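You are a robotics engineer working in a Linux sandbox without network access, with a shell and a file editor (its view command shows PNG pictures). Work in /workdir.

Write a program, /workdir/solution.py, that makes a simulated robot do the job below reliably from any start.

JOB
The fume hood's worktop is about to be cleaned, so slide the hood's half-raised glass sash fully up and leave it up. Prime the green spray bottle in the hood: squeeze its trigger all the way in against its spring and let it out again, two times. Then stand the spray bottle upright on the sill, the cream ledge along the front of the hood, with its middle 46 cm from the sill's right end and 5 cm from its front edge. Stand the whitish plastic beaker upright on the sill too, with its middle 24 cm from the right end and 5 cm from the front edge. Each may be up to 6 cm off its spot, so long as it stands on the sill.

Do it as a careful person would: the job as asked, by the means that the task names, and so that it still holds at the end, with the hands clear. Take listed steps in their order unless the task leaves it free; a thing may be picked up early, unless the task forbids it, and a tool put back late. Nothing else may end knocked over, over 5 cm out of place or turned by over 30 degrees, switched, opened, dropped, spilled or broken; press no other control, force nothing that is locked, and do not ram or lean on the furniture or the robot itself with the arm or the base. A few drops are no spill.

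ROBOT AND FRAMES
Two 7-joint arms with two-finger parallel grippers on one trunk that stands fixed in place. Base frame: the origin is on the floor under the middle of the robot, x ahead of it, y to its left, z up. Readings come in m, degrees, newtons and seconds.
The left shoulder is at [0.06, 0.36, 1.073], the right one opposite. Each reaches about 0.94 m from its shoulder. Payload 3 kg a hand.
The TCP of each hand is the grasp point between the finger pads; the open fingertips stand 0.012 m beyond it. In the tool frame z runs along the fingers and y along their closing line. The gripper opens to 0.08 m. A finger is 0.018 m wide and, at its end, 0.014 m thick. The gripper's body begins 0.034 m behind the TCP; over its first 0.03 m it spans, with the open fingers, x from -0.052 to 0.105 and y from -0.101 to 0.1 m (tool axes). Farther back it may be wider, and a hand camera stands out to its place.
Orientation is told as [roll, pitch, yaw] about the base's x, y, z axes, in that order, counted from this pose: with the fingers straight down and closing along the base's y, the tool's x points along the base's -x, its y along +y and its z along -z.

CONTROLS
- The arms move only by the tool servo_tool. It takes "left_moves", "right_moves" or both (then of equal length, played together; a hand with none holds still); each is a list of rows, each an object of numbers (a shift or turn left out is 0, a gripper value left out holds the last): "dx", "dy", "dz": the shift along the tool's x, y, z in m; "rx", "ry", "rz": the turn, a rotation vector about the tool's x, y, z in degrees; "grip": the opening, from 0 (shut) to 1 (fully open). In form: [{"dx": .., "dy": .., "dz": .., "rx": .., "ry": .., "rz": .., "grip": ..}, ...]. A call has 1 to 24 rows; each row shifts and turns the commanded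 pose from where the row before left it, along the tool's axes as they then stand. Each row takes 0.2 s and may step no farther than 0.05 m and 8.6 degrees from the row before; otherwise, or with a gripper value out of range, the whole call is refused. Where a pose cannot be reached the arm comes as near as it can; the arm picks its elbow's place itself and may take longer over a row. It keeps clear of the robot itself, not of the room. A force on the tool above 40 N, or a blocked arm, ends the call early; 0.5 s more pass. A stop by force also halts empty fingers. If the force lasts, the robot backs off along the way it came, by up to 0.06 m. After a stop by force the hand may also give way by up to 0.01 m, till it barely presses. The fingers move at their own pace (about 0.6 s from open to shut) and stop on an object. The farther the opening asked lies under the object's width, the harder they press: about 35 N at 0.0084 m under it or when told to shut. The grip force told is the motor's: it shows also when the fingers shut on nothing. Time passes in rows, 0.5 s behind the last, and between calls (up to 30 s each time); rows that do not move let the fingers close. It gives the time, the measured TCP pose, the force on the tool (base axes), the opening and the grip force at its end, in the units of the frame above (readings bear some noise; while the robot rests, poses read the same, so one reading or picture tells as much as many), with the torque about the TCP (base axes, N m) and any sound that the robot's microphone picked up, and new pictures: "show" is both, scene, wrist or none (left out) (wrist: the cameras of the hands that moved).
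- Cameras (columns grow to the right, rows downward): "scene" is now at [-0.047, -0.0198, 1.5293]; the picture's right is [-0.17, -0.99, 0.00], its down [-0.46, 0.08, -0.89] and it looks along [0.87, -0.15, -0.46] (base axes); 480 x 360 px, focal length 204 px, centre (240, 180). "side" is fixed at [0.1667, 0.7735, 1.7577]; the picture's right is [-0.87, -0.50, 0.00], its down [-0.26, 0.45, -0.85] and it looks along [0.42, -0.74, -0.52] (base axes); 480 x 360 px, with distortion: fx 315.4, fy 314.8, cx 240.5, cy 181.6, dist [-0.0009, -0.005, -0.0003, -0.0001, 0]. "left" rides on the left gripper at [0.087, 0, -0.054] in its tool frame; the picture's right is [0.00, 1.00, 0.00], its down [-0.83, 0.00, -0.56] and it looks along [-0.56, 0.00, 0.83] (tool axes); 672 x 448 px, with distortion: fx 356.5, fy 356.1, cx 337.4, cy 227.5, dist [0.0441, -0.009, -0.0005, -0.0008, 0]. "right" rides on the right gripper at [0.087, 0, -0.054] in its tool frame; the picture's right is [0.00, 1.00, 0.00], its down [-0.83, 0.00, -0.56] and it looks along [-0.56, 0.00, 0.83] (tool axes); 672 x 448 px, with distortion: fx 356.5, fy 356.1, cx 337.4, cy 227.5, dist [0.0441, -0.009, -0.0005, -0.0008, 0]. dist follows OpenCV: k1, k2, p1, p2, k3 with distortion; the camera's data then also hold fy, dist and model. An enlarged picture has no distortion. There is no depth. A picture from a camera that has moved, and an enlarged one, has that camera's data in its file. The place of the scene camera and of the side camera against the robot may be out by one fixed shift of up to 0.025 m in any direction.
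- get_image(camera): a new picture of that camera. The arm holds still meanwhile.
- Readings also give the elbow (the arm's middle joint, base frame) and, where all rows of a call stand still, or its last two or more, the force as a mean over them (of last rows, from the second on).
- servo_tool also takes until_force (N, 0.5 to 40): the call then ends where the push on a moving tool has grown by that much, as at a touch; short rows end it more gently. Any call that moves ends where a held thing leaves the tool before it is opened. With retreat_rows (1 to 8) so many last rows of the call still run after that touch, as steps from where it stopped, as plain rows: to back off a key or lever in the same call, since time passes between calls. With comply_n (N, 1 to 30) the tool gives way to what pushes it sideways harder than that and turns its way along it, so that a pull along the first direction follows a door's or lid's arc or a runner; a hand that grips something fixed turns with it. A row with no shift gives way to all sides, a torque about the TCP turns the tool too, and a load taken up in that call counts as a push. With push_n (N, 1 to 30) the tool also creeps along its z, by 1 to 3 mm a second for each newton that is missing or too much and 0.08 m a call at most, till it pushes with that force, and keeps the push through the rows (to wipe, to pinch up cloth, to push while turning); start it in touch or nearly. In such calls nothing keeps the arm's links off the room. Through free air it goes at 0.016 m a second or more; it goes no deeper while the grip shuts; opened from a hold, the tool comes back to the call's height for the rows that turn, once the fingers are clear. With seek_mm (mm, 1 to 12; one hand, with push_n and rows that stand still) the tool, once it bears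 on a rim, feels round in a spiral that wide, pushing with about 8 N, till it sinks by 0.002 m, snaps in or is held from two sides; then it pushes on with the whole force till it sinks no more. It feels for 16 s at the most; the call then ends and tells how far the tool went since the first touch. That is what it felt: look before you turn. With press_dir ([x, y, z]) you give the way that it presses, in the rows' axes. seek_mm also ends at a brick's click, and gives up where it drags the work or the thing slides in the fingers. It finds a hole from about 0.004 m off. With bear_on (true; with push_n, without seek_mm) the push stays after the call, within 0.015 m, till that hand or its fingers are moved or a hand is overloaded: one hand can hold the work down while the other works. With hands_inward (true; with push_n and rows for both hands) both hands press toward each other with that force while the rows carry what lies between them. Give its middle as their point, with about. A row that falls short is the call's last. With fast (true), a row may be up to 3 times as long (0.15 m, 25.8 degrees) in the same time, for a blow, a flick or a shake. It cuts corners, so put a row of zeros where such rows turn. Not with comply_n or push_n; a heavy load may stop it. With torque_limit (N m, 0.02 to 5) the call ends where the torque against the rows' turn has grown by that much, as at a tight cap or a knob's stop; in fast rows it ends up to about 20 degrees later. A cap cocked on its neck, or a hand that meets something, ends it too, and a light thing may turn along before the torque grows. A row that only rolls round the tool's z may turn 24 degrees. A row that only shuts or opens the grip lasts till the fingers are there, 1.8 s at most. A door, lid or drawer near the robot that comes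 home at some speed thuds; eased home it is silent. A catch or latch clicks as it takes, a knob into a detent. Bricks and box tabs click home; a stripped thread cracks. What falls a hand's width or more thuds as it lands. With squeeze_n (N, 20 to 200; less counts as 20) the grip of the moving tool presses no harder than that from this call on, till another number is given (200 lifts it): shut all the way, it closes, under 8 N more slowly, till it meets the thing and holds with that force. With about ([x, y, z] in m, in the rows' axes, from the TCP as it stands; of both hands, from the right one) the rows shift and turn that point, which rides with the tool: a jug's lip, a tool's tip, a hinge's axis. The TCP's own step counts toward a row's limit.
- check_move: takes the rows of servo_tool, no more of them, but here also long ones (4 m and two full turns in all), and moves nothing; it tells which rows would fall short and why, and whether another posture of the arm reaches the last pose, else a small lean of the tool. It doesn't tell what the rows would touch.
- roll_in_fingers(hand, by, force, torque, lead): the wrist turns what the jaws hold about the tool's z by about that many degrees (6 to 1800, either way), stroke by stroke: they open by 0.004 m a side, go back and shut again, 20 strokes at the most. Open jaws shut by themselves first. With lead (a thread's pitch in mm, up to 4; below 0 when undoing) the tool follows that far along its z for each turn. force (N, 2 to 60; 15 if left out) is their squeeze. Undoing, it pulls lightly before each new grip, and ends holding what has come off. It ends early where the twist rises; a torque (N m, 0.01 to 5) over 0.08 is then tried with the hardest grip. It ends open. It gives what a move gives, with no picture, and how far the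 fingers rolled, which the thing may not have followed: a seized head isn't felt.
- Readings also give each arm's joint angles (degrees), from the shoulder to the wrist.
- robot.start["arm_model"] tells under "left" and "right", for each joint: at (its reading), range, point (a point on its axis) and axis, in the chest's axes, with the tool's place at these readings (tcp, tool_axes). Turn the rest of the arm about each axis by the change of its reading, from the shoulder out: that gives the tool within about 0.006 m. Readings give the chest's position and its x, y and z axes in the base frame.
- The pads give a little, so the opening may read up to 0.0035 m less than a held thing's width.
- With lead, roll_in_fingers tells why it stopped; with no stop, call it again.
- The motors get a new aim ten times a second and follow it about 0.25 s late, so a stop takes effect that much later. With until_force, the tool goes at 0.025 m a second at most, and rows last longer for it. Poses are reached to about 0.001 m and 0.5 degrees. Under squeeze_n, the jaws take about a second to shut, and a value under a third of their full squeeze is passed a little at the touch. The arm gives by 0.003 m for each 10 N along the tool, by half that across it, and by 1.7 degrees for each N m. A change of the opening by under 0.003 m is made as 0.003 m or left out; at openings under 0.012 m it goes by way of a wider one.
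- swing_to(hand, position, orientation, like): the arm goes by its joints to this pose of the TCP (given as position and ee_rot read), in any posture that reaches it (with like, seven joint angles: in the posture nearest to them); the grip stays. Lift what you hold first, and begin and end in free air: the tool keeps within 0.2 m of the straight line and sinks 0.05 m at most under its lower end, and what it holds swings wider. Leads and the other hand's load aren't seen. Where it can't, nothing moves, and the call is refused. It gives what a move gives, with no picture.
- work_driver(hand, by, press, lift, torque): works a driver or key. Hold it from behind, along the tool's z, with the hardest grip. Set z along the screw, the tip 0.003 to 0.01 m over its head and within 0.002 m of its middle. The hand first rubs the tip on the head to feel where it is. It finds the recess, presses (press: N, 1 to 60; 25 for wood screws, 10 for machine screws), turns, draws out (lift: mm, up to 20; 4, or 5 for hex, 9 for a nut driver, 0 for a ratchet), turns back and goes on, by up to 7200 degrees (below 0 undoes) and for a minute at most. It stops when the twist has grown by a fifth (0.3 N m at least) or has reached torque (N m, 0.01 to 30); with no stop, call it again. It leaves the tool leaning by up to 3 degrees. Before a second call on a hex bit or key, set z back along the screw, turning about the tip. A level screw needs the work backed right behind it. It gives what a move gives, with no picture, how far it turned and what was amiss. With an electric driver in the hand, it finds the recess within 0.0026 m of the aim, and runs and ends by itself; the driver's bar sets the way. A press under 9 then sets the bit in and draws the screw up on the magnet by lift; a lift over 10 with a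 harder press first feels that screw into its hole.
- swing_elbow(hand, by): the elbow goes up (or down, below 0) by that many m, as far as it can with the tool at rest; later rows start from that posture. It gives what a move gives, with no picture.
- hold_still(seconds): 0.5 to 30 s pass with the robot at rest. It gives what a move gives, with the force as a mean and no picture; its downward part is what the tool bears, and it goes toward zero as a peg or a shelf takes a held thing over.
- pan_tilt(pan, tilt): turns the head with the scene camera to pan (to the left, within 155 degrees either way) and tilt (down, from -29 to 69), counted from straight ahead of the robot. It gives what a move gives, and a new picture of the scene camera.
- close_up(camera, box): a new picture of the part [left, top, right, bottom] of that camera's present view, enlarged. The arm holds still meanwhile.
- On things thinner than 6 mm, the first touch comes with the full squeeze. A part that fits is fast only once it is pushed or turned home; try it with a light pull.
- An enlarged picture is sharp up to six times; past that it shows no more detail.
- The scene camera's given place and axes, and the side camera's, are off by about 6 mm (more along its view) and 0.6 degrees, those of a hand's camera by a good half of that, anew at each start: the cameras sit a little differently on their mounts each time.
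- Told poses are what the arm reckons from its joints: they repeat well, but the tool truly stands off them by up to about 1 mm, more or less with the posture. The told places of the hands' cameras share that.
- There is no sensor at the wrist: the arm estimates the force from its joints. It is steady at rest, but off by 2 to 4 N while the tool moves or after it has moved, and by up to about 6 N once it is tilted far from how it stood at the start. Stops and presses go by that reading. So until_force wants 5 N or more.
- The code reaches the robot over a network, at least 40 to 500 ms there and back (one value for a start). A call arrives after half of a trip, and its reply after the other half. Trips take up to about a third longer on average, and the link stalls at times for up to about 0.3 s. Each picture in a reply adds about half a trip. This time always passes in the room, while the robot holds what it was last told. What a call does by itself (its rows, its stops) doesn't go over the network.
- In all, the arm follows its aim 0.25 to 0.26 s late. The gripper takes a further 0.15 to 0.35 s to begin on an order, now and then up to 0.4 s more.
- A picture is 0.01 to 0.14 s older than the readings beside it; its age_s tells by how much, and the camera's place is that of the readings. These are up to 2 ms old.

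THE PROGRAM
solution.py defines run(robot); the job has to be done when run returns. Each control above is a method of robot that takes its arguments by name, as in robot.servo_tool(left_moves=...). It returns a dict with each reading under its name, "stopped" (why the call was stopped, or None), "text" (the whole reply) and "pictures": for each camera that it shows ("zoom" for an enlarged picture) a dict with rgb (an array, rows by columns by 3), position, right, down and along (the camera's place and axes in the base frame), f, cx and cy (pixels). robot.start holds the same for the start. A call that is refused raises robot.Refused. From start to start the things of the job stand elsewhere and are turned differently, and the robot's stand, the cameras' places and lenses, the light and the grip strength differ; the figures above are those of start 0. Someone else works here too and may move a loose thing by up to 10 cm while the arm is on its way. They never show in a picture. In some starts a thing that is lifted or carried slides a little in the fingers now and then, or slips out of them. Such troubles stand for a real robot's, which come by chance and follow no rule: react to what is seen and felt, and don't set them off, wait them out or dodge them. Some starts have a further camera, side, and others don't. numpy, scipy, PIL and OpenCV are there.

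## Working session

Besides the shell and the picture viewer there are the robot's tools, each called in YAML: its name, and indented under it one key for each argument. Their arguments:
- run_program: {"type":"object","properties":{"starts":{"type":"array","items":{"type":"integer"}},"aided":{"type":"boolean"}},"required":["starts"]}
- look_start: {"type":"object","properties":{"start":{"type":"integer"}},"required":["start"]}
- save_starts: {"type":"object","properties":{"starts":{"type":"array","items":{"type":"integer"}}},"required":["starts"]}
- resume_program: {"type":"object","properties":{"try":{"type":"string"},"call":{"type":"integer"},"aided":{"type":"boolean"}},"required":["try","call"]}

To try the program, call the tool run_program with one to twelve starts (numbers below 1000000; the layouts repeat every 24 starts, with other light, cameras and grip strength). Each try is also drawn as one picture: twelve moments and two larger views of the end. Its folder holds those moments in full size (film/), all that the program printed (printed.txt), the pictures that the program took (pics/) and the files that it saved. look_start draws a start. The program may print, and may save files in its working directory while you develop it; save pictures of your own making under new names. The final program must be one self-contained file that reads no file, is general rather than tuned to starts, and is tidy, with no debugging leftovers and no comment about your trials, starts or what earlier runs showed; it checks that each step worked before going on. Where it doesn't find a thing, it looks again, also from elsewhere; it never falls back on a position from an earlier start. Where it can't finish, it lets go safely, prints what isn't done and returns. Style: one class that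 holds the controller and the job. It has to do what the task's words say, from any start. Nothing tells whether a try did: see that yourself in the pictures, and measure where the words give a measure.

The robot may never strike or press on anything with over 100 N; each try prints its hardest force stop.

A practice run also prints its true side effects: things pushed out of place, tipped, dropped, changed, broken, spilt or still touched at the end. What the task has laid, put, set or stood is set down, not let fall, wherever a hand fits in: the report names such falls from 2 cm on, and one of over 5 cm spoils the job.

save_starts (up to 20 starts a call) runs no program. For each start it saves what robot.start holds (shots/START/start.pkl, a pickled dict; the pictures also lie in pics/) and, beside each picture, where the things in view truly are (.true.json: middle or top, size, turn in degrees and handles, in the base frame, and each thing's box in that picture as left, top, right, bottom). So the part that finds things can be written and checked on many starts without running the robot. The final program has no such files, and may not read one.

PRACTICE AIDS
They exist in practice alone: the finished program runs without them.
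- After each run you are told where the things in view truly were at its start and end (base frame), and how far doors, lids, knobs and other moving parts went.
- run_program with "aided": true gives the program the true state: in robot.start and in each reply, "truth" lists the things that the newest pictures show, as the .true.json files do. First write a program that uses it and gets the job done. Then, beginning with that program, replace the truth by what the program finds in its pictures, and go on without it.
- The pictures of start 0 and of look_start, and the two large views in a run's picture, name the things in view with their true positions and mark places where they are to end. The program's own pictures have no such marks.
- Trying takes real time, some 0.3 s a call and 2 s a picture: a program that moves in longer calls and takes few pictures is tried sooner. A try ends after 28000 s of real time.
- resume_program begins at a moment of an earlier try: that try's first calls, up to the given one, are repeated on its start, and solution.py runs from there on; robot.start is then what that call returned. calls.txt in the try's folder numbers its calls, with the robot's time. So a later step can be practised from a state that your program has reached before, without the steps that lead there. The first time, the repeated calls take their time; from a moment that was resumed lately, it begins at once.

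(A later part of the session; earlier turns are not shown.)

run_program:
  starts: [1,0,10,22,5,2]
  aided: true

```text
start 1: the program ran to its end; ended at 143 s after 78 calls; force stops 0; side effects: none; picture: runs/007_start1/film.png
truly, at the start (base frame, m): hood sash middle [0.759, 0.15, 1.601], slid to 0.24 (shut 0.0, open 0.4); bench cleaner bottle middle [0.87, -0.23, 1.009], turned -26.0 degrees; bench cleaner bottle trigger middle [0.843, -0.217, 1.077], turned to -0.0 degrees (shut 0.0, open 20.0); hood sill top [0.764, 0.05, 0.918], turned -90.0 degrees; plastic beaker middle [0.834, -0.042, 0.945], turned -90.0 degrees
truly, at the end (base frame, m): hood sash middle [0.759, 0.15, 1.801], slid to 0.44 (shut 0.0, open 0.4); bench cleaner bottle middle [0.746, 0.108, 1.03], turned -90.0 degrees; bench cleaner bottle trigger middle [0.746, 0.139, 1.098], turned to -0.0 degrees (shut 0.0, open 20.0); hood sill top [0.764, 0.05, 0.918], turned -90.0 degrees; plastic beaker middle [0.749, -0.123, 0.965], turned -90.0 degrees; nitrogen knob middle [0.665, -0.428, 1.177], turned to 0.0 degrees (shut 0.0, open 180.0); mantle socket switch middle [0.691, -0.41, 0.959], turned to -3.1 degrees (shut -8.0, open 8.0); mantle cord middle [0.767, -0.118, 0.85]; mantle plug middle [0.689, -0.443, 0.944], turned -90.0 degrees; desiccator tube middle [0.802, -0.313, 0.848]; red marker middle [0.897, -0.145, 0.903], turned -92.0 degrees; hood light switch middle [0.691, -0.423, 1.403], turned to 8.0 degrees (shut -8.0, open 8.0); water feed hose middle [0.885, 0.086, 0.997]; hood fan switch middle [0.691, -0.447, 1.403], turned to 8.0 degrees (shut -8.0, open 8.0); white stirring rod middle [0.947, -0.163, 0.9], turned -93.0 degrees; red cooling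 bath middle [0.962, -0.057, 0.947], turned -90.0 degrees
truly, parts that move: hood sash slides from 0 (shut) to 400 (open) mm: 240 at the start, 240 to 440 on the way, 440 at the end; bench cleaner bottle trigger turns from 0 (shut) to 20 (open) degrees: -0 at the start, -0 to 20 on the way, -0 at the end; nitrogen knob turns from 0 (shut) to 180 (open) degrees: 0 at the start, 0 to 0 on the way, 0 at the end; hood light switch turns from -8 (shut) to 8 (open) degrees: 8 at the start, 8 to 8 on the way, 8 at the end; hood fan switch turns from -8 (shut) to 8 (open) degrees: 8 at the start, 8 to 8 on the way, 8 at the end; mantle socket switch turns from -8 (shut) to 8 (open) degrees: 2.4 at the start, -12.8 to 9.9 on the way, -3.1 at the end; side clamp screw turns from 0 (shut) to 180 (open) degrees: 0 at the start, 0 to 0 on the way, 0 at the end; side clamp slides from -143 (shut) to 352 (open) mm: -0 at the start, -0 to -0 on the way, -0 at the end
get_image  0 r p=[-0.037   0.4743  1.0623] h=-10 pi=-0 F=None w=None g=None {'camera': 'right'}  
      PIC find bottle | bottle [0.041  0.4595 0.918 ] n=90 tilt=0 | beaker [0.129 0.318 0.896] n=0 tilt=3
 66 t= 121.3 servo_too  5 r p=[-0.0442  0.2879  1.1061] h=10 pi=22 F=[-0.2, 1.8, -1.0] w=0.0799 g=0.0   ['heard: click, click, click, click']
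 67 t=   0.0 get_image  0 r p=[-0.0442  0.2879  1.1061] h=10 pi=22 F=None w=None g=None {'camera': 'right'}  
      PIC find beaker | bottle [0.041  0.4595 0.918 ] n=90 tilt=0 | beaker [0.129 0.318 0.896] n=0 tilt=3
 68 t= 124.8 servo_too  4 r p=[0.0384 0.3014 1.0294] h=10 pi=30 F=[-1.1, 0.3, -1.3] w=0.0799 g=0.1   ['heard: click, click, click, click']
 69 t=   0.0 get_image  0 r p=[0.0384 0.3014 1.0294] h=10 pi=30 F=None w=None g=None {'camera': 'right'}  
      PIC glance beaker | bottle [0.041  0.4595 0.918 ] n=90 tilt=0 | beaker [0.129 0.318 0.896] n=0 tilt=3
 70 t= 126.8 servo_too  5 r p=[0.1067 0.3127 0.989 ] h=10 pi=30 F=[-2.2, 0.3, -0.8] w=0.0799 g=0.1   ['heard: click, click, click, click']
 71 t= 128.5 servo_too  5 r p=[0.124  0.3156 0.9785] h=10 pi=30 F=[-3.2, 0.7, -1.1] w=0.0799 g=0.0 {'until_force': 8}  ['heard: click, click, click, click']
 72 t= 130.5 servo_too  1 r p=[0.124  0.3158 0.9784] h=10 pi=30 F=[-2.9, 0.9, -1.1] w=0.0601 g=17.5 {'squeeze_n': 20}  ['heard: click, click, click, click']
 73 t= 134.3 servo_too 15 r p=[0.0415 0.2386 1.0167] h=10 pi=30 F=[-2.2, 1.6, -1.4] w=0.0601 g=16.8   ['heard: click, click, click, click']
 74 t= 137.5 servo_too 11 r p=[0.0415 0.2386 0.9995] h=10 pi=30 F=[-0.6, 0.9, 0.0] w=0.0601 g=17.2 {'until_force': 6} stopped in row 11 (right hand): the force on the tool changed by as much as was asked; the commanded pose now lies on the row's line, as far along as the tool got ['heard: click, click, click, click']
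 75 t= 138.8 servo_too  1 r p=[0.0415 0.2386 0.9994] h=10 pi=30 F=[-0.7, 1.1, -0.8] w=0.0799 g=0.1   ['heard: click, click, click, click']
 76 t= 140.5 servo_too  5 r p=[-0.0266  0.2262  1.0385] h=10 pi=30 F=[-0.3, 2.1, -0.9] w=0.0799 g=0.0   ['heard: click, click, click, click']
 77 t= 143.0 servo_too  4 r p=[-0.1276  0.2083  1.1267] h=10 pi=22 F=[-1.5, 0.6, -1.1] w=0.0799 g=0.1   ['heard: click, click, click, click']
 78 t=   0.0 get_image  0 r p=[-0.1276  0.2083  1.1267] h=10 pi=22 F=None w=None g=None {'camera': 'right'}  
      PIC find beaker | bottle [0.041  0.4595 0.918 ] n=90 tilt=0 | beaker [0.044 0.237 0.918] n=0 tilt=0
The job is done.
cpu 8.342062454

start 0: the program ran to its end; ended at 74 s after 49 calls; force stops 1, the hardest at 47 N; side effects: spray tipped; spray is still touched; spray trigger is still touched; picture: runs/007_start0/film.png
truly, at the start (base frame, m): hood sash middle [0.76, 0.25, 1.601], slid to 0.24 (shut 0.0, open 0.4); bench cleaner bottle middle [0.874, -0.131, 1.009], turned 9.0 degrees; bench cleaner bottle trigger middle [0.843, -0.135, 1.077], turned to -0.0 degrees (shut 0.0, open 20.0); hood sill top [0.764, 0.15, 0.918], turned -90.0 degrees; plastic beaker middle [0.834, 0.058, 0.945], turned -90.0 degrees; hood light switch middle [0.691, -0.323, 1.403], turned to 8.0 degrees (shut -8.0, open 8.0)
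truly, at the end (base frame, m): hood sash middle [0.76, 0.25, 1.801], slid to 0.44 (shut 0.0, open 0.4); bench cleaner bottle middle [0.768, -0.045, 0.992], turned 51.0 degrees; bench cleaner bottle trigger middle [0.708, -0.041, 1.033], turned to 11.7 degrees (shut 0.0, open 20.0); hood sill top [0.764, 0.15, 0.918], turned -90.0 degrees; plastic beaker middle [0.834, 0.058, 0.945], turned -90.0 degrees; mantle cord middle [0.767, -0.018, 0.85]; red marker middle [0.897, -0.045, 0.903], turned -92.0 degrees; white stirring rod middle [0.947, -0.063, 0.9], turned -93.0 degrees; red cooling bath middle [0.962, 0.043, 0.947], turned -90.0 degrees; water feed hose middle [0.885, 0.186, 0.997]; water pump middle [0.957, 0.061, 0.946], turned -90.0 degrees; desiccator tube middle [0.802, -0.213, 0.848]; mantle socket switch middle [0.691, -0.31, 0.959], turned to 8.6 degrees (shut -8.0, open 8.0); side clamp screw middle [0.98, 0.158, 1.072], turned to 0.0 degrees (shut 0.0, open 180.0); mantle plug middle [0.689, -0.343, 0.944], turned -90.0 degrees; blue retort stand middle [0.928, 0.215, 1.166], turned -90.0 degrees
truly, parts that move: hood sash slides from 0 (shut) to 400 (open) mm: 240 at the start, 240 to 440 on the way, 440 at the end; bench cleaner bottle trigger turns from 0 (shut) to 20 (open) degrees: -0 at the start, -0 to 20 on the way, 11.7 at the end; hood light switch turns from -8 (shut) to 8 (open) degrees: 8 at the start, 8 to 8 on the way, 8 at the end; nitrogen knob turns from 0 (shut) to 180 (open) degrees: 0 at the start, 0 to 0 on the way, 0 at the end; hood fan switch turns from -8 (shut) to 8 (open) degrees: 8 at the start, 8 to 8 on the way, 8 at the end; mantle socket switch turns from -8 (shut) to 8 (open) degrees: -3.3 at the start, -10 to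 12.4 on the way, 8.6 at the end; side clamp screw turns from 0 (shut) to 180 (open) degrees: 0 at the start, 0 to 0 on the way, 0 at the end; side clamp slides from -143 (shut) to 352 (open) mm: -0 at the start, -0 to -0 on the way, -0 at the end
41 pi=3 F=[2.7, 2.2, 0.2] w=0.05 g=34.6   ['heard: click, click, click, click']
 37 t=  60.8 servo_too  2 r p=[0.1324 0.1141 1.0592] h=-41 pi=3 F=[0.9, 0.6, 0.2] w=0.08 g=0.1   ['heard: click, click, click, click']
 38 t=  61.6 servo_too  1 r p=[0.1324 0.1142 1.0592] h=-41 pi=3 F=[0.8, 0.5, 0.5] w=0.08 g=0.8   ['heard: click, click, click, click']
 39 t=  62.6 servo_too  1 r p=[0.1322 0.114  1.0594] h=-41 pi=3 F=[1.0, 0.5, 0.6] w=0.0701 g=0.4 {'squeeze_n': 200}  ['heard: click, click, click, click']
 40 t=  64.2 servo_too  2 r p=[0.1366 0.1191 1.0595] h=-41 pi=3 F=[1.5, 0.4, -0.3] w=0.0487 g=35.0   ['heard: click, click, click, click, click']
 41 t=  65.0 servo_too  1 r p=[0.1366 0.1191 1.0595] h=-41 pi=3 F=[1.2, 0.3, -0.2] w=0.0487 g=34.5   ['heard: click, click, click, click']
 42 t=  66.0 servo_too  2 r p=[0.1329 0.1145 1.0592] h=-41 pi=3 F=[2.0, 0.4, 0.4] w=0.08 g=0.3   ['heard: click, click, click, click']
 43 t=  66.8 servo_too  1 r p=[0.1328 0.1143 1.059 ] h=-41 pi=3 F=[2.2, 0.6, 0.2] w=0.08 g=0.1   ['heard: click, click, click, click']
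 44 t=  68.4 servo_too  5 r p=[0.0721 0.166  1.0633] h=-41 pi=3 F=[2.5, 0.2, -2.6] w=0.0798 g=0.0   ['heard: click, click, click, click']
 45 t=   0.0 get_image  0 r p=[0.0721 0.166  1.0633] h=-41 pi=3 F=None w=None g=None {'camera': 'right'}  
      PIC find bottle | bottle [0.0969 0.1591 0.89  ] n=-134 tilt=24 | beaker [0.129 0.318 0.896] n=0 tilt=3
 46 t=  71.0 servo_too  3 r p=[0.0229 0.2329 1.0297] h=-44 pi=0 F=[5.1, 1.4, -1.8] w=0.0598 g=14.4   ['heard: click, click, click, click, click']
 47 t=   0.0 get_image  0 r p=[0.0229 0.2329 1.0297] h=-44 pi=0 F=None w=None g=None {'camera': 'right'}  
      PIC glance bottle | bottle [0.0673 0.2216 0.89  ] n=-129 tilt=47 | beaker [0.129 0.318 0.896] n=0 tilt=3
 48 t=   0.0 get_image  0 r p=[0.0229 0.2329 1.0297] h=-44 pi=0 F=None w=None g=None {'camera': 'right'}  
      PIC find bottle | bottle [0.0673 0.2216 0.89  ] n=-129 tilt=47 | beaker [0.129 0.318 0.896] n=0 tilt=3
 49 t=  73.7 servo_too  2 r p=[0.0235 0.2326 1.0279] h=-44 pi=-0 F=[5.3, 1.4, -1.6] w=0.0596 g=15.1  stopped in row 1 (right hand): the held thing left the tool; the commanded pose is now the measured one ['heard: click, click, click, click']
Stopped because the right hand did not get where it should: stopped in row 1 (right hand): the held thing left the tool; the commanded pose is now the measured one. Not done: standing the spray bottle on the sill, standing the beaker on the sill.
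cpu 5.206847677

start 10: the program ran to its end; ended at 96 s after 58 calls; force stops 0; side effects: none; picture: runs/007_start10/film.png
truly, at the start (base frame, m): hood sash middle [0.709, 0.2, 1.601], slid to 0.24 (shut 0.0, open 0.4); bench cleaner bottle middle [0.832, -0.19, 1.009], turned -92.0 degrees; bench cleaner bottle trigger middle [0.834, -0.159, 1.077], turned to -0.0 degrees (shut 0.0, open 20.0); hood sill top [0.714, 0.1, 0.918], turned -90.0 degrees; plastic beaker middle [0.784, 0.008, 0.945], turned -90.0 degrees; hood light switch middle [0.641, -0.373, 1.403], turned to 8.0 degrees (shut -8.0, open 8.0); pink sash note middle [0.705, 0.228, 1.364], turned -90.0 degrees; hood fan switch middle [0.641, -0.397, 1.403], turned to 8.0 degrees (shut -8.0, open 8.0)
truly, at the end (base frame, m): hood sash middle [0.709, 0.2, 1.801], slid to 0.44 (shut 0.0, open 0.4); bench cleaner bottle middle [0.702, 0.162, 1.03], turned -95.0 degrees; bench cleaner bottle trigger middle [0.704, 0.193, 1.098], turned to -0.0 degrees (shut 0.0, open 20.0); hood sill top [0.714, 0.1, 0.918], turned -90.0 degrees; plastic beaker middle [0.7, -0.07, 0.965], turned -90.0 degrees; nitrogen knob middle [0.615, -0.378, 1.177], turned to 0.0 degrees (shut 0.0, open 180.0); mantle socket switch middle [0.641, -0.36, 0.959], turned to 1.0 degrees (shut -8.0, open 8.0); mantle cord middle [0.717, -0.068, 0.85]; mantle plug middle [0.639, -0.393, 0.944], turned -90.0 degrees; desiccator tube middle [0.752, -0.263, 0.848]; red marker middle [0.847, -0.095, 0.903], turned -92.0 degrees; hood light switch middle [0.641, -0.373, 1.403], turned to 8.0 degrees (shut -8.0, open 8.0); water feed hose middle [0.835, 0.136, 0.997]; hood fan switch middle [0.641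, -0.397, 1.403], turned to 8.0 degrees (shut -8.0, open 8.0); red cooling bath middle [0.912, -0.007, 0.947], turned -90.0 degrees; white stirring rod middle [0.897, -0.113, 0.9], turned -93.0 degrees
truly, parts that move: hood sash slides from 0 (shut) to 400 (open) mm: 240 at the start, 240 to 440 on the way, 440 at the end; bench cleaner bottle trigger turns from 0 (shut) to 20 (open) degrees: -0 at the start, -0 to 20 on the way, -0 at the end; hood light switch turns from -8 (shut) to 8 (open) degrees: 8 at the start, 8 to 8 on the way, 8 at the end; hood fan switch turns from -8 (shut) to 8 (open) degrees: 8 at the start, 8 to 8 on the way, 8 at the end; nitrogen knob turns from 0 (shut) to 180 (open) degrees: 0 at the start, 0 to 0 on the way, 0 at the end; mantle socket switch turns from -8 (shut) to 8 (open) degrees: -0.4 at the start, -9.4 to 7.4 on the way, 1 at the end; side clamp screw turns from 0 (shut) to 180 (open) degrees: 0 at the start, 0 to 0 on the way, 0 at the end; side clamp slides from -143 (shut) to 352 (open) mm: -0 at the start, -0 to -0 on the way, -0 at the end
et_image  0 r p=[-0.0335  0.4876  1.0617] h=-20 pi=-0 F=None w=None g=None {'camera': 'right'}  
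      PIC find bottle | bottle [0.0463 0.4635 0.918 ] n=85 tilt=0 | beaker [0.129 0.318 0.896] n=0 tilt=3
 46 t=  75.2 servo_too  5 r p=[-0.045   0.2881  1.1043] h=10 pi=22 F=[-0.5, 0.6, -0.8] w=0.0799 g=0.0   ['heard: click, click, click, click']
 47 t=   0.0 get_image  0 r p=[-0.045   0.2881  1.1043] h=10 pi=22 F=None w=None g=None {'camera': 'right'}  
      PIC find beaker | bottle [0.0463 0.4635 0.918 ] n=85 tilt=0 | beaker [0.129 0.318 0.896] n=0 tilt=3
 48 t=  79.6 servo_too  4 r p=[0.0374 0.302  1.0275] h=10 pi=30 F=[-0.5, 2.9, 1.9] w=0.0799 g=0.1   ['heard: click, click, click, click']
 49 t=   0.0 get_image  0 r p=[0.0374 0.302  1.0275] h=10 pi=30 F=None w=None g=None {'camera': 'right'}  
      PIC glance beaker | bottle [0.0463 0.4635 0.918 ] n=85 tilt=0 | beaker [0.129 0.318 0.896] n=0 tilt=3
 50 t=  81.4 servo_too  5 r p=[0.1059 0.314  0.9877] h=10 pi=30 F=[-2.1, 0.7, -0.7] w=0.0799 g=0.0   ['heard: click, click, click, click']
 51 t=  82.8 servo_too  4 r p=[0.1225 0.3176 0.9781] h=10 pi=30 F=[-4.0, 0.9, 1.7] w=0.0799 g=0.1 {'until_force': 8}  ['heard: click, click, click, click']
 52 t=  84.6 servo_too  1 r p=[0.1227 0.3174 0.9777] h=10 pi=30 F=[-3.8, 0.9, 1.7] w=0.0598 g=17.7 {'squeeze_n': 20}  ['heard: click, click, click, click']
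 53 t=  88.2 servo_too 15 r p=[0.04   0.2391 1.0153] h=10 pi=30 F=[-3.3, 1.6, 0.3] w=0.0598 g=18.2   ['heard: click, click, click, click']
 54 t=  91.2 servo_too 11 r p=[0.0406 0.2393 0.9975] h=10 pi=30 F=[-2.8, 1.4, 2.9] w=0.0598 g=17.4 {'until_force': 6} stopped in row 11 (right hand): the force on the tool changed by as much as was asked; the commanded pose now lies on the row's line, as far along as the tool got ['heard: click, click, click, click']
 55 t=  92.4 servo_too  1 r p=[0.0406 0.2393 0.9975] h=10 pi=30 F=[-2.7, 1.6, 1.6] w=0.0799 g=0.0   ['heard: click, click, click, click']
 56 t=  94.0 servo_too  5 r p=[-0.0279  0.2271  1.0362] h=10 pi=30 F=[-0.7, 2.1, -0.5] w=0.0799 g=0.0   ['heard: click, click, click, click']
 57 t=  95.6 servo_too  4 r p=[-0.1277  0.2097  1.1275] h=10 pi=22 F=[-1.9, 2.3, -1.3] w=0.0799 g=0.1   ['heard: click, click, click, click']
 58 t=   0.0 get_image  0 r p=[-0.1277  0.2097  1.1275] h=10 pi=22 F=None w=None g=None {'camera': 'right'}  
      PIC find beaker | bottle [0.0463 0.4635 0.918 ] n=85 tilt=0 | beaker [0.045 0.24  0.918] n=0 tilt=0
The job is done.
cpu 4.738649323000001

start 22: the program ran to its end; ended at 87 s after 59 calls; force stops 0; side effects: spray tipped; spray on the floor; spray was dropped, not set down; picture: runs/007_start22/film.png
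truly, at the start (base frame, m): hood sash middle [0.678, -0.396, 1.601], slid to 0.24 (shut 0.0, open 0.4); bench cleaner bottle middle [0.479, -0.772, 1.009], turned 128.0 degrees; hood sill top [0.611, -0.47, 0.918], turned -135.0 degrees; plastic beaker middle [0.596, -0.584, 0.945], turned -135.0 degrees
truly, at the end (base frame, m): hood sash middle [0.678, -0.396, 1.801], slid to 0.44 (shut 0.0, open 0.4); bench cleaner bottle middle [0.484, -0.129, 0.023], turned 177.0 degrees; hood sill top [0.611, -0.47, 0.918], turned -135.0 degrees; plastic beaker middle [0.596, -0.584, 0.945], turned -135.0 degrees; water feed hose middle [0.722, -0.529, 0.997]; mantle cord middle [0.496, -0.59, 0.849]; pink sill note middle [0.756, -0.302, 0.917], turned -135.0 degrees; steel cannula middle [0.8, -0.269, 0.923], turned -128.0 degrees; blue retort stand middle [0.773, -0.54, 1.166], turned -135.0 degrees; red marker middle [0.567, -0.701, 0.903], turned -137.0 degrees; side clamp screw middle [0.77, -0.616, 1.072], turned to 0.0 degrees (shut 0.0, open 180.0); red cooling bath middle [0.675, -0.685, 0.947], turned -135.0 degrees; side clamp middle [0.814, -0.568, 1.072], slid to -0.0 (shut -0.143, open 0.352); side clamp jaw middle [0.864, -0.513, 1.072], slid to 0.0 (shut -0.005, open 0.009); rubber septum middle [0.889, -0.448, 1.066], turned -135.0 degrees; stirrer knob middle [0.869, -0.306, 0.919], turned to 120.0 degrees (shut 0.0, open 240.0)
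truly, parts that move: hood sash slides from 0 (shut) to 400 (open) mm: 240 at the start, 240 to 440 on the way, 440 at the end; nitrogen knob turns from 0 (shut) to 180 (open) degrees: 0 at the start, 0 to 0 on the way, 0 at the end; hood light switch turns from -8 (shut) to 8 (open) degrees: 8 at the start, 8 to 8 on the way, 8 at the end; hood fan switch turns from -8 (shut) to 8 (open) degrees: 8 at the start, 8 to 8 on the way, 8 at the end; mantle socket switch turns from -8 (shut) to 8 (open) degrees: -6.4 at the start, -15.2 to 9.8 on the way, -5.7 at the end; side clamp screw turns from 0 (shut) to 180 (open) degrees: 0 at the start, 0 to 0 on the way, 0 at the end; side clamp slides from -143 (shut) to 352 (open) mm: -0 at the start, -0 to -0 on the way, -0 at the end; bench cleaner bottle trigger turns from 0 (shut) to 20 (open) degrees: -0 at the start, -0 to 20 on the way, -0 at the end
.0 get_image  0 r p=[-0.0003  0.2593  1.0345] h=-44 pi=-0 F=None w=None g=None {'camera': 'right'}  
      PIC find bottle | bottle [0.0353 0.2096 0.914 ] n=51 tilt=50 | beaker [0.129  0.3188 0.896 ] n=45 tilt=3
 50 t=  77.5 servo_too  3 r p=[-0.0185  0.2988  1.0519] h=-60 pi=-0 F=[0.1, 1.4, -4.9] w=0.0622 g=4.8   ['heard: click, click, click, click']
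 51 t=   0.0 get_image  0 r p=[-0.0185  0.2988  1.0519] h=-60 pi=-0 F=None w=None g=None {'camera': 'right'}  
      PIC glance bottle | bottle [-0.0002  0.2466  0.915 ] n=36 tilt=41 | beaker [0.129  0.3188 0.896 ] n=45 tilt=3
 52 t=   0.0 get_image  0 r p=[-0.0185  0.2988  1.0519] h=-60 pi=-0 F=None w=None g=None {'camera': 'right'}  
      PIC find bottle | bottle [-0.0002  0.2466  0.915 ] n=36 tilt=41 | beaker [0.129  0.3188 0.896 ] n=45 tilt=3
 53 t=  80.6 servo_too  2 r p=[-0.0461  0.3395  1.0541] h=-65 pi=-0 F=[1.3, 2.2, -3.3] w=0.0622 g=5.3   ['heard: click, click, click, click']
 54 t=   0.0 get_image  0 r p=[-0.0461  0.3395  1.0541] h=-65 pi=-0 F=None w=None g=None {'camera': 'right'}  
      PIC glance bottle | bottle [-0.0331  0.2897  0.91  ] n=31 tilt=37 | beaker [0.129  0.3188 0.896 ] n=45 tilt=3
 55 t=   0.0 get_image  0 r p=[-0.0461  0.3395  1.0541] h=-65 pi=-0 F=None w=None g=None {'camera': 'right'}  
      PIC find bottle | bottle [-0.0331  0.2897  0.91  ] n=31 tilt=37 | beaker [0.129  0.3188 0.896 ] n=45 tilt=3
 56 t=  83.8 servo_too  2 r p=[-0.0706  0.3867  1.0471] h=-69 pi=0 F=[2.4, 0.0, -8.0] w=0.0627 g=5.7   ['heard: click, click, click, click']
 57 t=   0.0 get_image  0 r p=[-0.0706  0.3867  1.0471] h=-69 pi=0 F=None w=None g=None {'camera': 'right'}  
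      PIC glance bottle | bottle [-0.0781  0.3774  0.872 ] n=25 tilt=8 | beaker [0.129  0.3188 0.896 ] n=45 tilt=3
 58 t=   0.0 get_image  0 r p=[-0.0706  0.3867  1.0471] h=-69 pi=0 F=None w=None g=None {'camera': 'right'}  
      PIC find bottle | bottle [-0.0705  0.3424  0.869 ] n=33 tilt=16 | beaker [0.129  0.3188 0.896 ] n=45 tilt=3
 59 t=  86.9 servo_too  3 r p=[-0.0757  0.389   1.0453] h=-68 pi=-0 F=[1.4, -0.6, -4.5] w=0.0599 g=0.0  stopped in row 1 (right hand): the held thing left the tool; the commanded pose is now the measured one ['heard: click, click, click, click']
Stopped because the right hand did not get where it should: stopped in row 1 (right hand): the held thing left the tool; the commanded pose is now the measured one. Not done: standing the spray bottle on the sill, standing the beaker on the sill.
cpu 14.009465209

start 5: the program ran to its end; ended at 113 s after 67 calls; force stops 0; side effects: none; picture: runs/007_start5/film.png
truly, at the start (base frame, m): hood sash middle [0.61, 0.35, 1.601], slid to 0.24 (shut 0.0, open 0.4); bench cleaner bottle middle [0.713, -0.075, 1.008], turned 176.0 degrees; bench cleaner bottle trigger middle [0.744, -0.082, 1.076], turned to -0.0 degrees (shut 0.0, open 20.0); hood sill top [0.614, 0.25, 0.918], turned -90.0 degrees; plastic beaker middle [0.684, 0.158, 0.945], turned -90.0 degrees; hood light switch middle [0.541, -0.223, 1.403], turned to 8.0 degrees (shut -8.0, open 8.0); hood fan switch middle [0.541, -0.247, 1.403], turned to 8.0 degrees (shut -8.0, open 8.0); nitrogen knob middle [0.515, -0.228, 1.177], turned to 0.0 degrees (shut 0.0, open 180.0); pink sash note middle [0.605, 0.377, 1.364], turned -90.0 degrees
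truly, at the end (base frame, m): hood sash middle [0.61, 0.35, 1.801], slid to 0.44 (shut 0.0, open 0.4); bench cleaner bottle middle [0.596, 0.311, 1.03], turned -88.0 degrees; bench cleaner bottle trigger middle [0.595, 0.342, 1.098], turned to -0.0 degrees (shut 0.0, open 20.0); hood sill top [0.614, 0.25, 0.918], turned -90.0 degrees; plastic beaker middle [0.602, 0.079, 0.965], turned -89.0 degrees; nitrogen knob middle [0.515, -0.228, 1.177], turned to 0.0 degrees (shut 0.0, open 180.0); mantle socket switch middle [0.541, -0.21, 0.959], turned to -3.9 degrees (shut -8.0, open 8.0); mantle cord middle [0.617, 0.082, 0.85]; pink sash note middle [0.605, 0.377, 1.564], turned -90.0 degrees; mantle plug middle [0.539, -0.243, 0.944], turned -90.0 degrees; desiccator tube middle [0.652, -0.113, 0.848]; red marker middle [0.747, 0.055, 0.903], turned -92.0 degrees; hood light switch middle [0.541, -0.223, 1.403], turned to 8.0 degrees (shut -8.0, open 8.0); water feed hose middle [0.735, 0.286, 0.997]; hood fan switch middle [0.541, -0.247, 1.403], turned to 8.0 degrees (shut -8.0, open 8.0); white stirring rod middle [0.797, 0.037, 0.9], turned -93.0 degrees
truly, parts that move: hood sash slides from 0 (shut) to 400 (open) mm: 240 at the start, 240 to 440 on the way, 440 at the end; bench cleaner bottle trigger turns from 0 (shut) to 20 (open) degrees: -0 at the start, -0 to 20 on the way, -0 at the end; hood light switch turns from -8 (shut) to 8 (open) degrees: 8 at the start, 8 to 8 on the way, 8 at the end; hood fan switch turns from -8 (shut) to 8 (open) degrees: 8 at the start, 8 to 8 on the way, 8 at the end; nitrogen knob turns from 0 (shut) to 180 (open) degrees: 0 at the start, 0 to 0 on the way, 0 at the end; mantle socket switch turns from -8 (shut) to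 8 (open) degrees: 11.1 at the start, -14.3 to 11.1 on the way, -3.9 at the end; side clamp screw turns from 0 (shut) to 180 (open) degrees: 0 at the start, 0 to 0 on the way, 0 at the end; side clamp slides from -143 (shut) to 352 (open) mm: -0 at the start, -0 to -0 on the way, -0 at the end
ick, click']
 54 t=   0.0 get_image  0 r p=[-0.0361  0.4438  1.0642] h=10 pi=-0 F=None w=None g=None {'camera': 'right'}  
      PIC find bottle | bottle [0.0413 0.4625 0.918 ] n=92 tilt=0 | beaker [0.129 0.318 0.896] n=0 tilt=3
 55 t=  92.6 servo_too  4 r p=[-0.0435  0.2869  1.1051] h=10 pi=22 F=[3.1, -3.0, 0.2] w=0.08 g=0.0   ['heard: click, click, click, click']
 56 t=   0.0 get_image  0 r p=[-0.0435  0.2869  1.1051] h=10 pi=22 F=None w=None g=None {'camera': 'right'}  
      PIC find beaker | bottle [0.0413 0.4625 0.918 ] n=92 tilt=0 | beaker [0.129 0.318 0.896] n=0 tilt=3
 57 t=  96.3 servo_too  4 r p=[0.0385 0.3014 1.0284] h=10 pi=30 F=[1.8, -2.0, 0.6] w=0.08 g=0.1   ['heard: click, click, click, click']
 58 t=   0.0 get_image  0 r p=[0.0385 0.3014 1.0284] h=10 pi=30 F=None w=None g=None {'camera': 'right'}  
      PIC glance beaker | bottle [0.0413 0.4625 0.918 ] n=92 tilt=0 | beaker [0.129 0.318 0.896] n=0 tilt=3
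 59 t=  98.2 servo_too  5 r p=[0.107  0.3131 0.9879] h=10 pi=30 F=[1.7, -2.4, 0.4] w=0.08 g=0.1   ['heard: click, click, click, click']
 60 t=  99.8 servo_too  5 r p=[0.1239 0.316  0.9784] h=10 pi=30 F=[2.4, -2.2, -0.3] w=0.08 g=0.1 {'until_force': 8}  ['heard: click, click, click, click']
 61 t= 101.8 servo_too  1 r p=[0.1239 0.316  0.9783] h=10 pi=30 F=[2.4, -2.2, -0.3] w=0.06 g=18.2 {'squeeze_n': 20}  ['heard: click, click, click, click']
 62 t= 105.4 servo_too 15 r p=[0.0423 0.2385 1.016 ] h=10 pi=30 F=[1.0, -1.7, 0.3] w=0.06 g=17.5   ['heard: click, click, click, click']
 63 t= 108.4 servo_too 11 r p=[0.0421 0.2386 0.9975] h=10 pi=30 F=[3.0, -3.2, 1.4] w=0.06 g=17.2 {'until_force': 6} stopped in row 11 (right hand): the force on the tool changed by as much as was asked; the commanded pose now lies on the row's line, as far along as the tool got ['heard: click, click, click, click']
 64 t= 109.6 servo_too  1 r p=[0.0421 0.2386 0.9974] h=10 pi=30 F=[3.0, -3.3, 0.8] w=0.08 g=0.0   ['heard: click, click, click, click']
 65 t= 111.2 servo_too  5 r p=[-0.0258  0.2267  1.0369] h=10 pi=30 F=[3.4, -3.0, -1.0] w=0.08 g=0.0   ['heard: click, click, click, click']
 66 t= 112.9 servo_too  4 r p=[-0.1254  0.2085  1.1266] h=10 pi=22 F=[3.8, -2.7, -0.1] w=0.08 g=0.1   ['heard: click, click, click, click']
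 67 t=   0.0 get_image  0 r p=[-0.1254  0.2085  1.1266] h=10 pi=22 F=None w=None g=None {'camera': 'right'}  
      PIC find beaker | bottle [0.0413 0.4625 0.918 ] n=92 tilt=0 | beaker [0.047 0.239 0.918] n=0 tilt=0
The job is done.
cpu 8.400092778

start 2: the program ran to its end; ended at 130 s after 67 calls; force stops 0; side effects: none; picture: runs/007_start2/film.png
truly, at the start (base frame, m): hood sash middle [0.76, 0.15, 1.601], slid to 0.24 (shut 0.0, open 0.4); bench cleaner bottle middle [0.872, -0.235, 1.009], turned 163.0 degrees; bench cleaner bottle trigger middle [0.901, -0.243, 1.077], turned to -0.0 degrees (shut 0.0, open 20.0); hood sill top [0.764, 0.05, 0.918], turned -90.0 degrees; plastic beaker middle [0.834, -0.042, 0.945], turned -90.0 degrees
truly, at the end (base frame, m): hood sash middle [0.76, 0.15, 1.801], slid to 0.44 (shut 0.0, open 0.4); bench cleaner bottle middle [0.751, 0.107, 1.03], turned -95.0 degrees; bench cleaner bottle trigger middle [0.754, 0.137, 1.098], turned to -0.0 degrees (shut 0.0, open 20.0); hood sill top [0.764, 0.05, 0.918], turned -90.0 degrees; plastic beaker middle [0.752, -0.118, 0.965], turned -99.0 degrees; nitrogen knob middle [0.665, -0.428, 1.177], turned to 0.0 degrees (shut 0.0, open 180.0); mantle socket switch middle [0.691, -0.41, 0.959], turned to 2.2 degrees (shut -8.0, open 8.0); mantle cord middle [0.767, -0.118, 0.85]; red marker middle [0.897, -0.145, 0.903], turned -92.0 degrees; desiccator tube middle [0.802, -0.313, 0.848]; water feed hose middle [0.885, 0.086, 0.997]; hood light switch middle [0.691, -0.423, 1.403], turned to 8.0 degrees (shut -8.0, open 8.0); hood fan switch middle [0.691, -0.447, 1.403], turned to 8.0 degrees (shut -8.0, open 8.0); red cooling bath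 middle [0.962, -0.057, 0.947], turned -90.0 degrees; white stirring rod middle [0.947, -0.163, 0.9], turned -93.0 degrees; water pump middle [0.957, -0.039, 0.946], turned -90.0 degrees
truly, parts that move: hood sash slides from 0 (shut) to 400 (open) mm: 240 at the start, 240 to 440 on the way, 440 at the end; bench cleaner bottle trigger turns from 0 (shut) to 20 (open) degrees: -0 at the start, -0 to 20 on the way, -0 at the end; nitrogen knob turns from 0 (shut) to 180 (open) degrees: 0 at the start, 0 to 0 on the way, 0 at the end; hood light switch turns from -8 (shut) to 8 (open) degrees: 8 at the start, 8 to 8 on the way, 8 at the end; hood fan switch turns from -8 (shut) to 8 (open) degrees: 8 at the start, 8 to 8 on the way, 8 at the end; mantle socket switch turns from -8 (shut) to 8 (open) degrees: 0.8 at the start, -8 to 8.7 on the way, 2.2 at the end; side clamp screw turns from 0 (shut) to 180 (open) degrees: 0 at the start, 0 to 0 on the way, 0 at the end; side clamp slides from -143 (shut) to 352 (open) mm: -0 at the start, -0 to -0 on the way, -0 at the end
ard: click, click, click, click']
 53 t= 105.9 servo_too  5 r p=[-0.0328  0.4301  1.0643] h=20 pi=0 F=[0.4, 0.5, 2.1] w=0.0603 g=0.0   ['heard: click, click, click, click']
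 54 t=   0.0 get_image  0 r p=[-0.0328  0.4301  1.0643] h=20 pi=0 F=None w=None g=None {'camera': 'right'}  
      PIC find bottle | bottle [0.0453 0.4585 0.918 ] n=85 tilt=0 | beaker [0.129 0.318 0.896] n=0 tilt=3
 55 t= 108.2 servo_too  4 r p=[-0.0435  0.2881  1.1046] h=11 pi=22 F=[-0.1, 1.4, 2.5] w=0.08 g=0.1   ['heard: click, click, click, click']
 56 t=   0.0 get_image  0 r p=[-0.0435  0.2881  1.1046] h=11 pi=22 F=None w=None g=None {'camera': 'right'}  
      PIC find beaker | bottle [0.0453 0.4585 0.918 ] n=85 tilt=0 | beaker [0.129 0.318 0.896] n=0 tilt=3
 57 t= 112.0 servo_too  4 r p=[0.0433 0.2867 1.0292] h=20 pi=30 F=[-1.1, 0.8, 1.9] w=0.08 g=0.1   ['heard: click, click, click, click']
 58 t=   0.0 get_image  0 r p=[0.0433 0.2867 1.0292] h=20 pi=30 F=None w=None g=None {'camera': 'right'}  
      PIC glance beaker | bottle [0.0453 0.4585 0.918 ] n=85 tilt=0 | beaker [0.129 0.318 0.896] n=0 tilt=3
 59 t= 114.3 servo_too  5 r p=[0.1084 0.3112 0.988 ] h=20 pi=30 F=[-1.4, 1.2, 1.7] w=0.08 g=0.1   ['heard: click, click, click, click']
 60 t= 115.9 servo_too  4 r p=[0.1248 0.3175 0.9785] h=20 pi=30 F=[-0.1, 0.8, 2.3] w=0.08 g=0.1 {'until_force': 8}  ['heard: click, click, click, click']
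 61 t= 117.9 servo_too  1 r p=[0.125  0.3167 0.9781] h=20 pi=30 F=[0.0, 0.9, 2.1] w=0.0586 g=20.6 {'squeeze_n': 20}  ['heard: click, click, click, click']
 62 t= 121.7 servo_too 15 r p=[0.0428 0.2395 1.0164] h=10 pi=30 F=[-0.6, 0.9, 1.3] w=0.0586 g=20.9   ['heard: click, click, click, click']
 63 t= 124.8 servo_too 11 r p=[0.0434 0.2396 0.9957] h=10 pi=30 F=[1.0, 0.4, 5.1] w=0.0586 g=20.4 {'until_force': 6}  ['heard: click, click, click, click']
 64 t= 126.2 servo_too  1 r p=[0.0433 0.2395 0.994 ] h=10 pi=30 F=[0.5, 0.0, 1.0] w=0.0796 g=0.1   ['heard: click, click, click, click']
 65 t= 128.0 servo_too  5 r p=[-0.0253  0.2271  1.0342] h=10 pi=30 F=[1.3, 0.5, 1.7] w=0.0796 g=0.1   ['heard: click, click, click, click']
 66 t= 129.8 servo_too  4 r p=[-0.124   0.2105  1.1248] h=10 pi=22 F=[0.0, 0.9, 0.6] w=0.0796 g=0.0   ['heard: click, click, click, click']
 67 t=   0.0 get_image  0 r p=[-0.124   0.2105  1.1248] h=10 pi=22 F=None w=None g=None {'camera': 'right'}  
      PIC find beaker | bottle [0.0453 0.4585 0.918 ] n=85 tilt=0 | beaker [0.047 0.242 0.918] n=0 tilt=0
The job is done.
cpu 7.738224289
```

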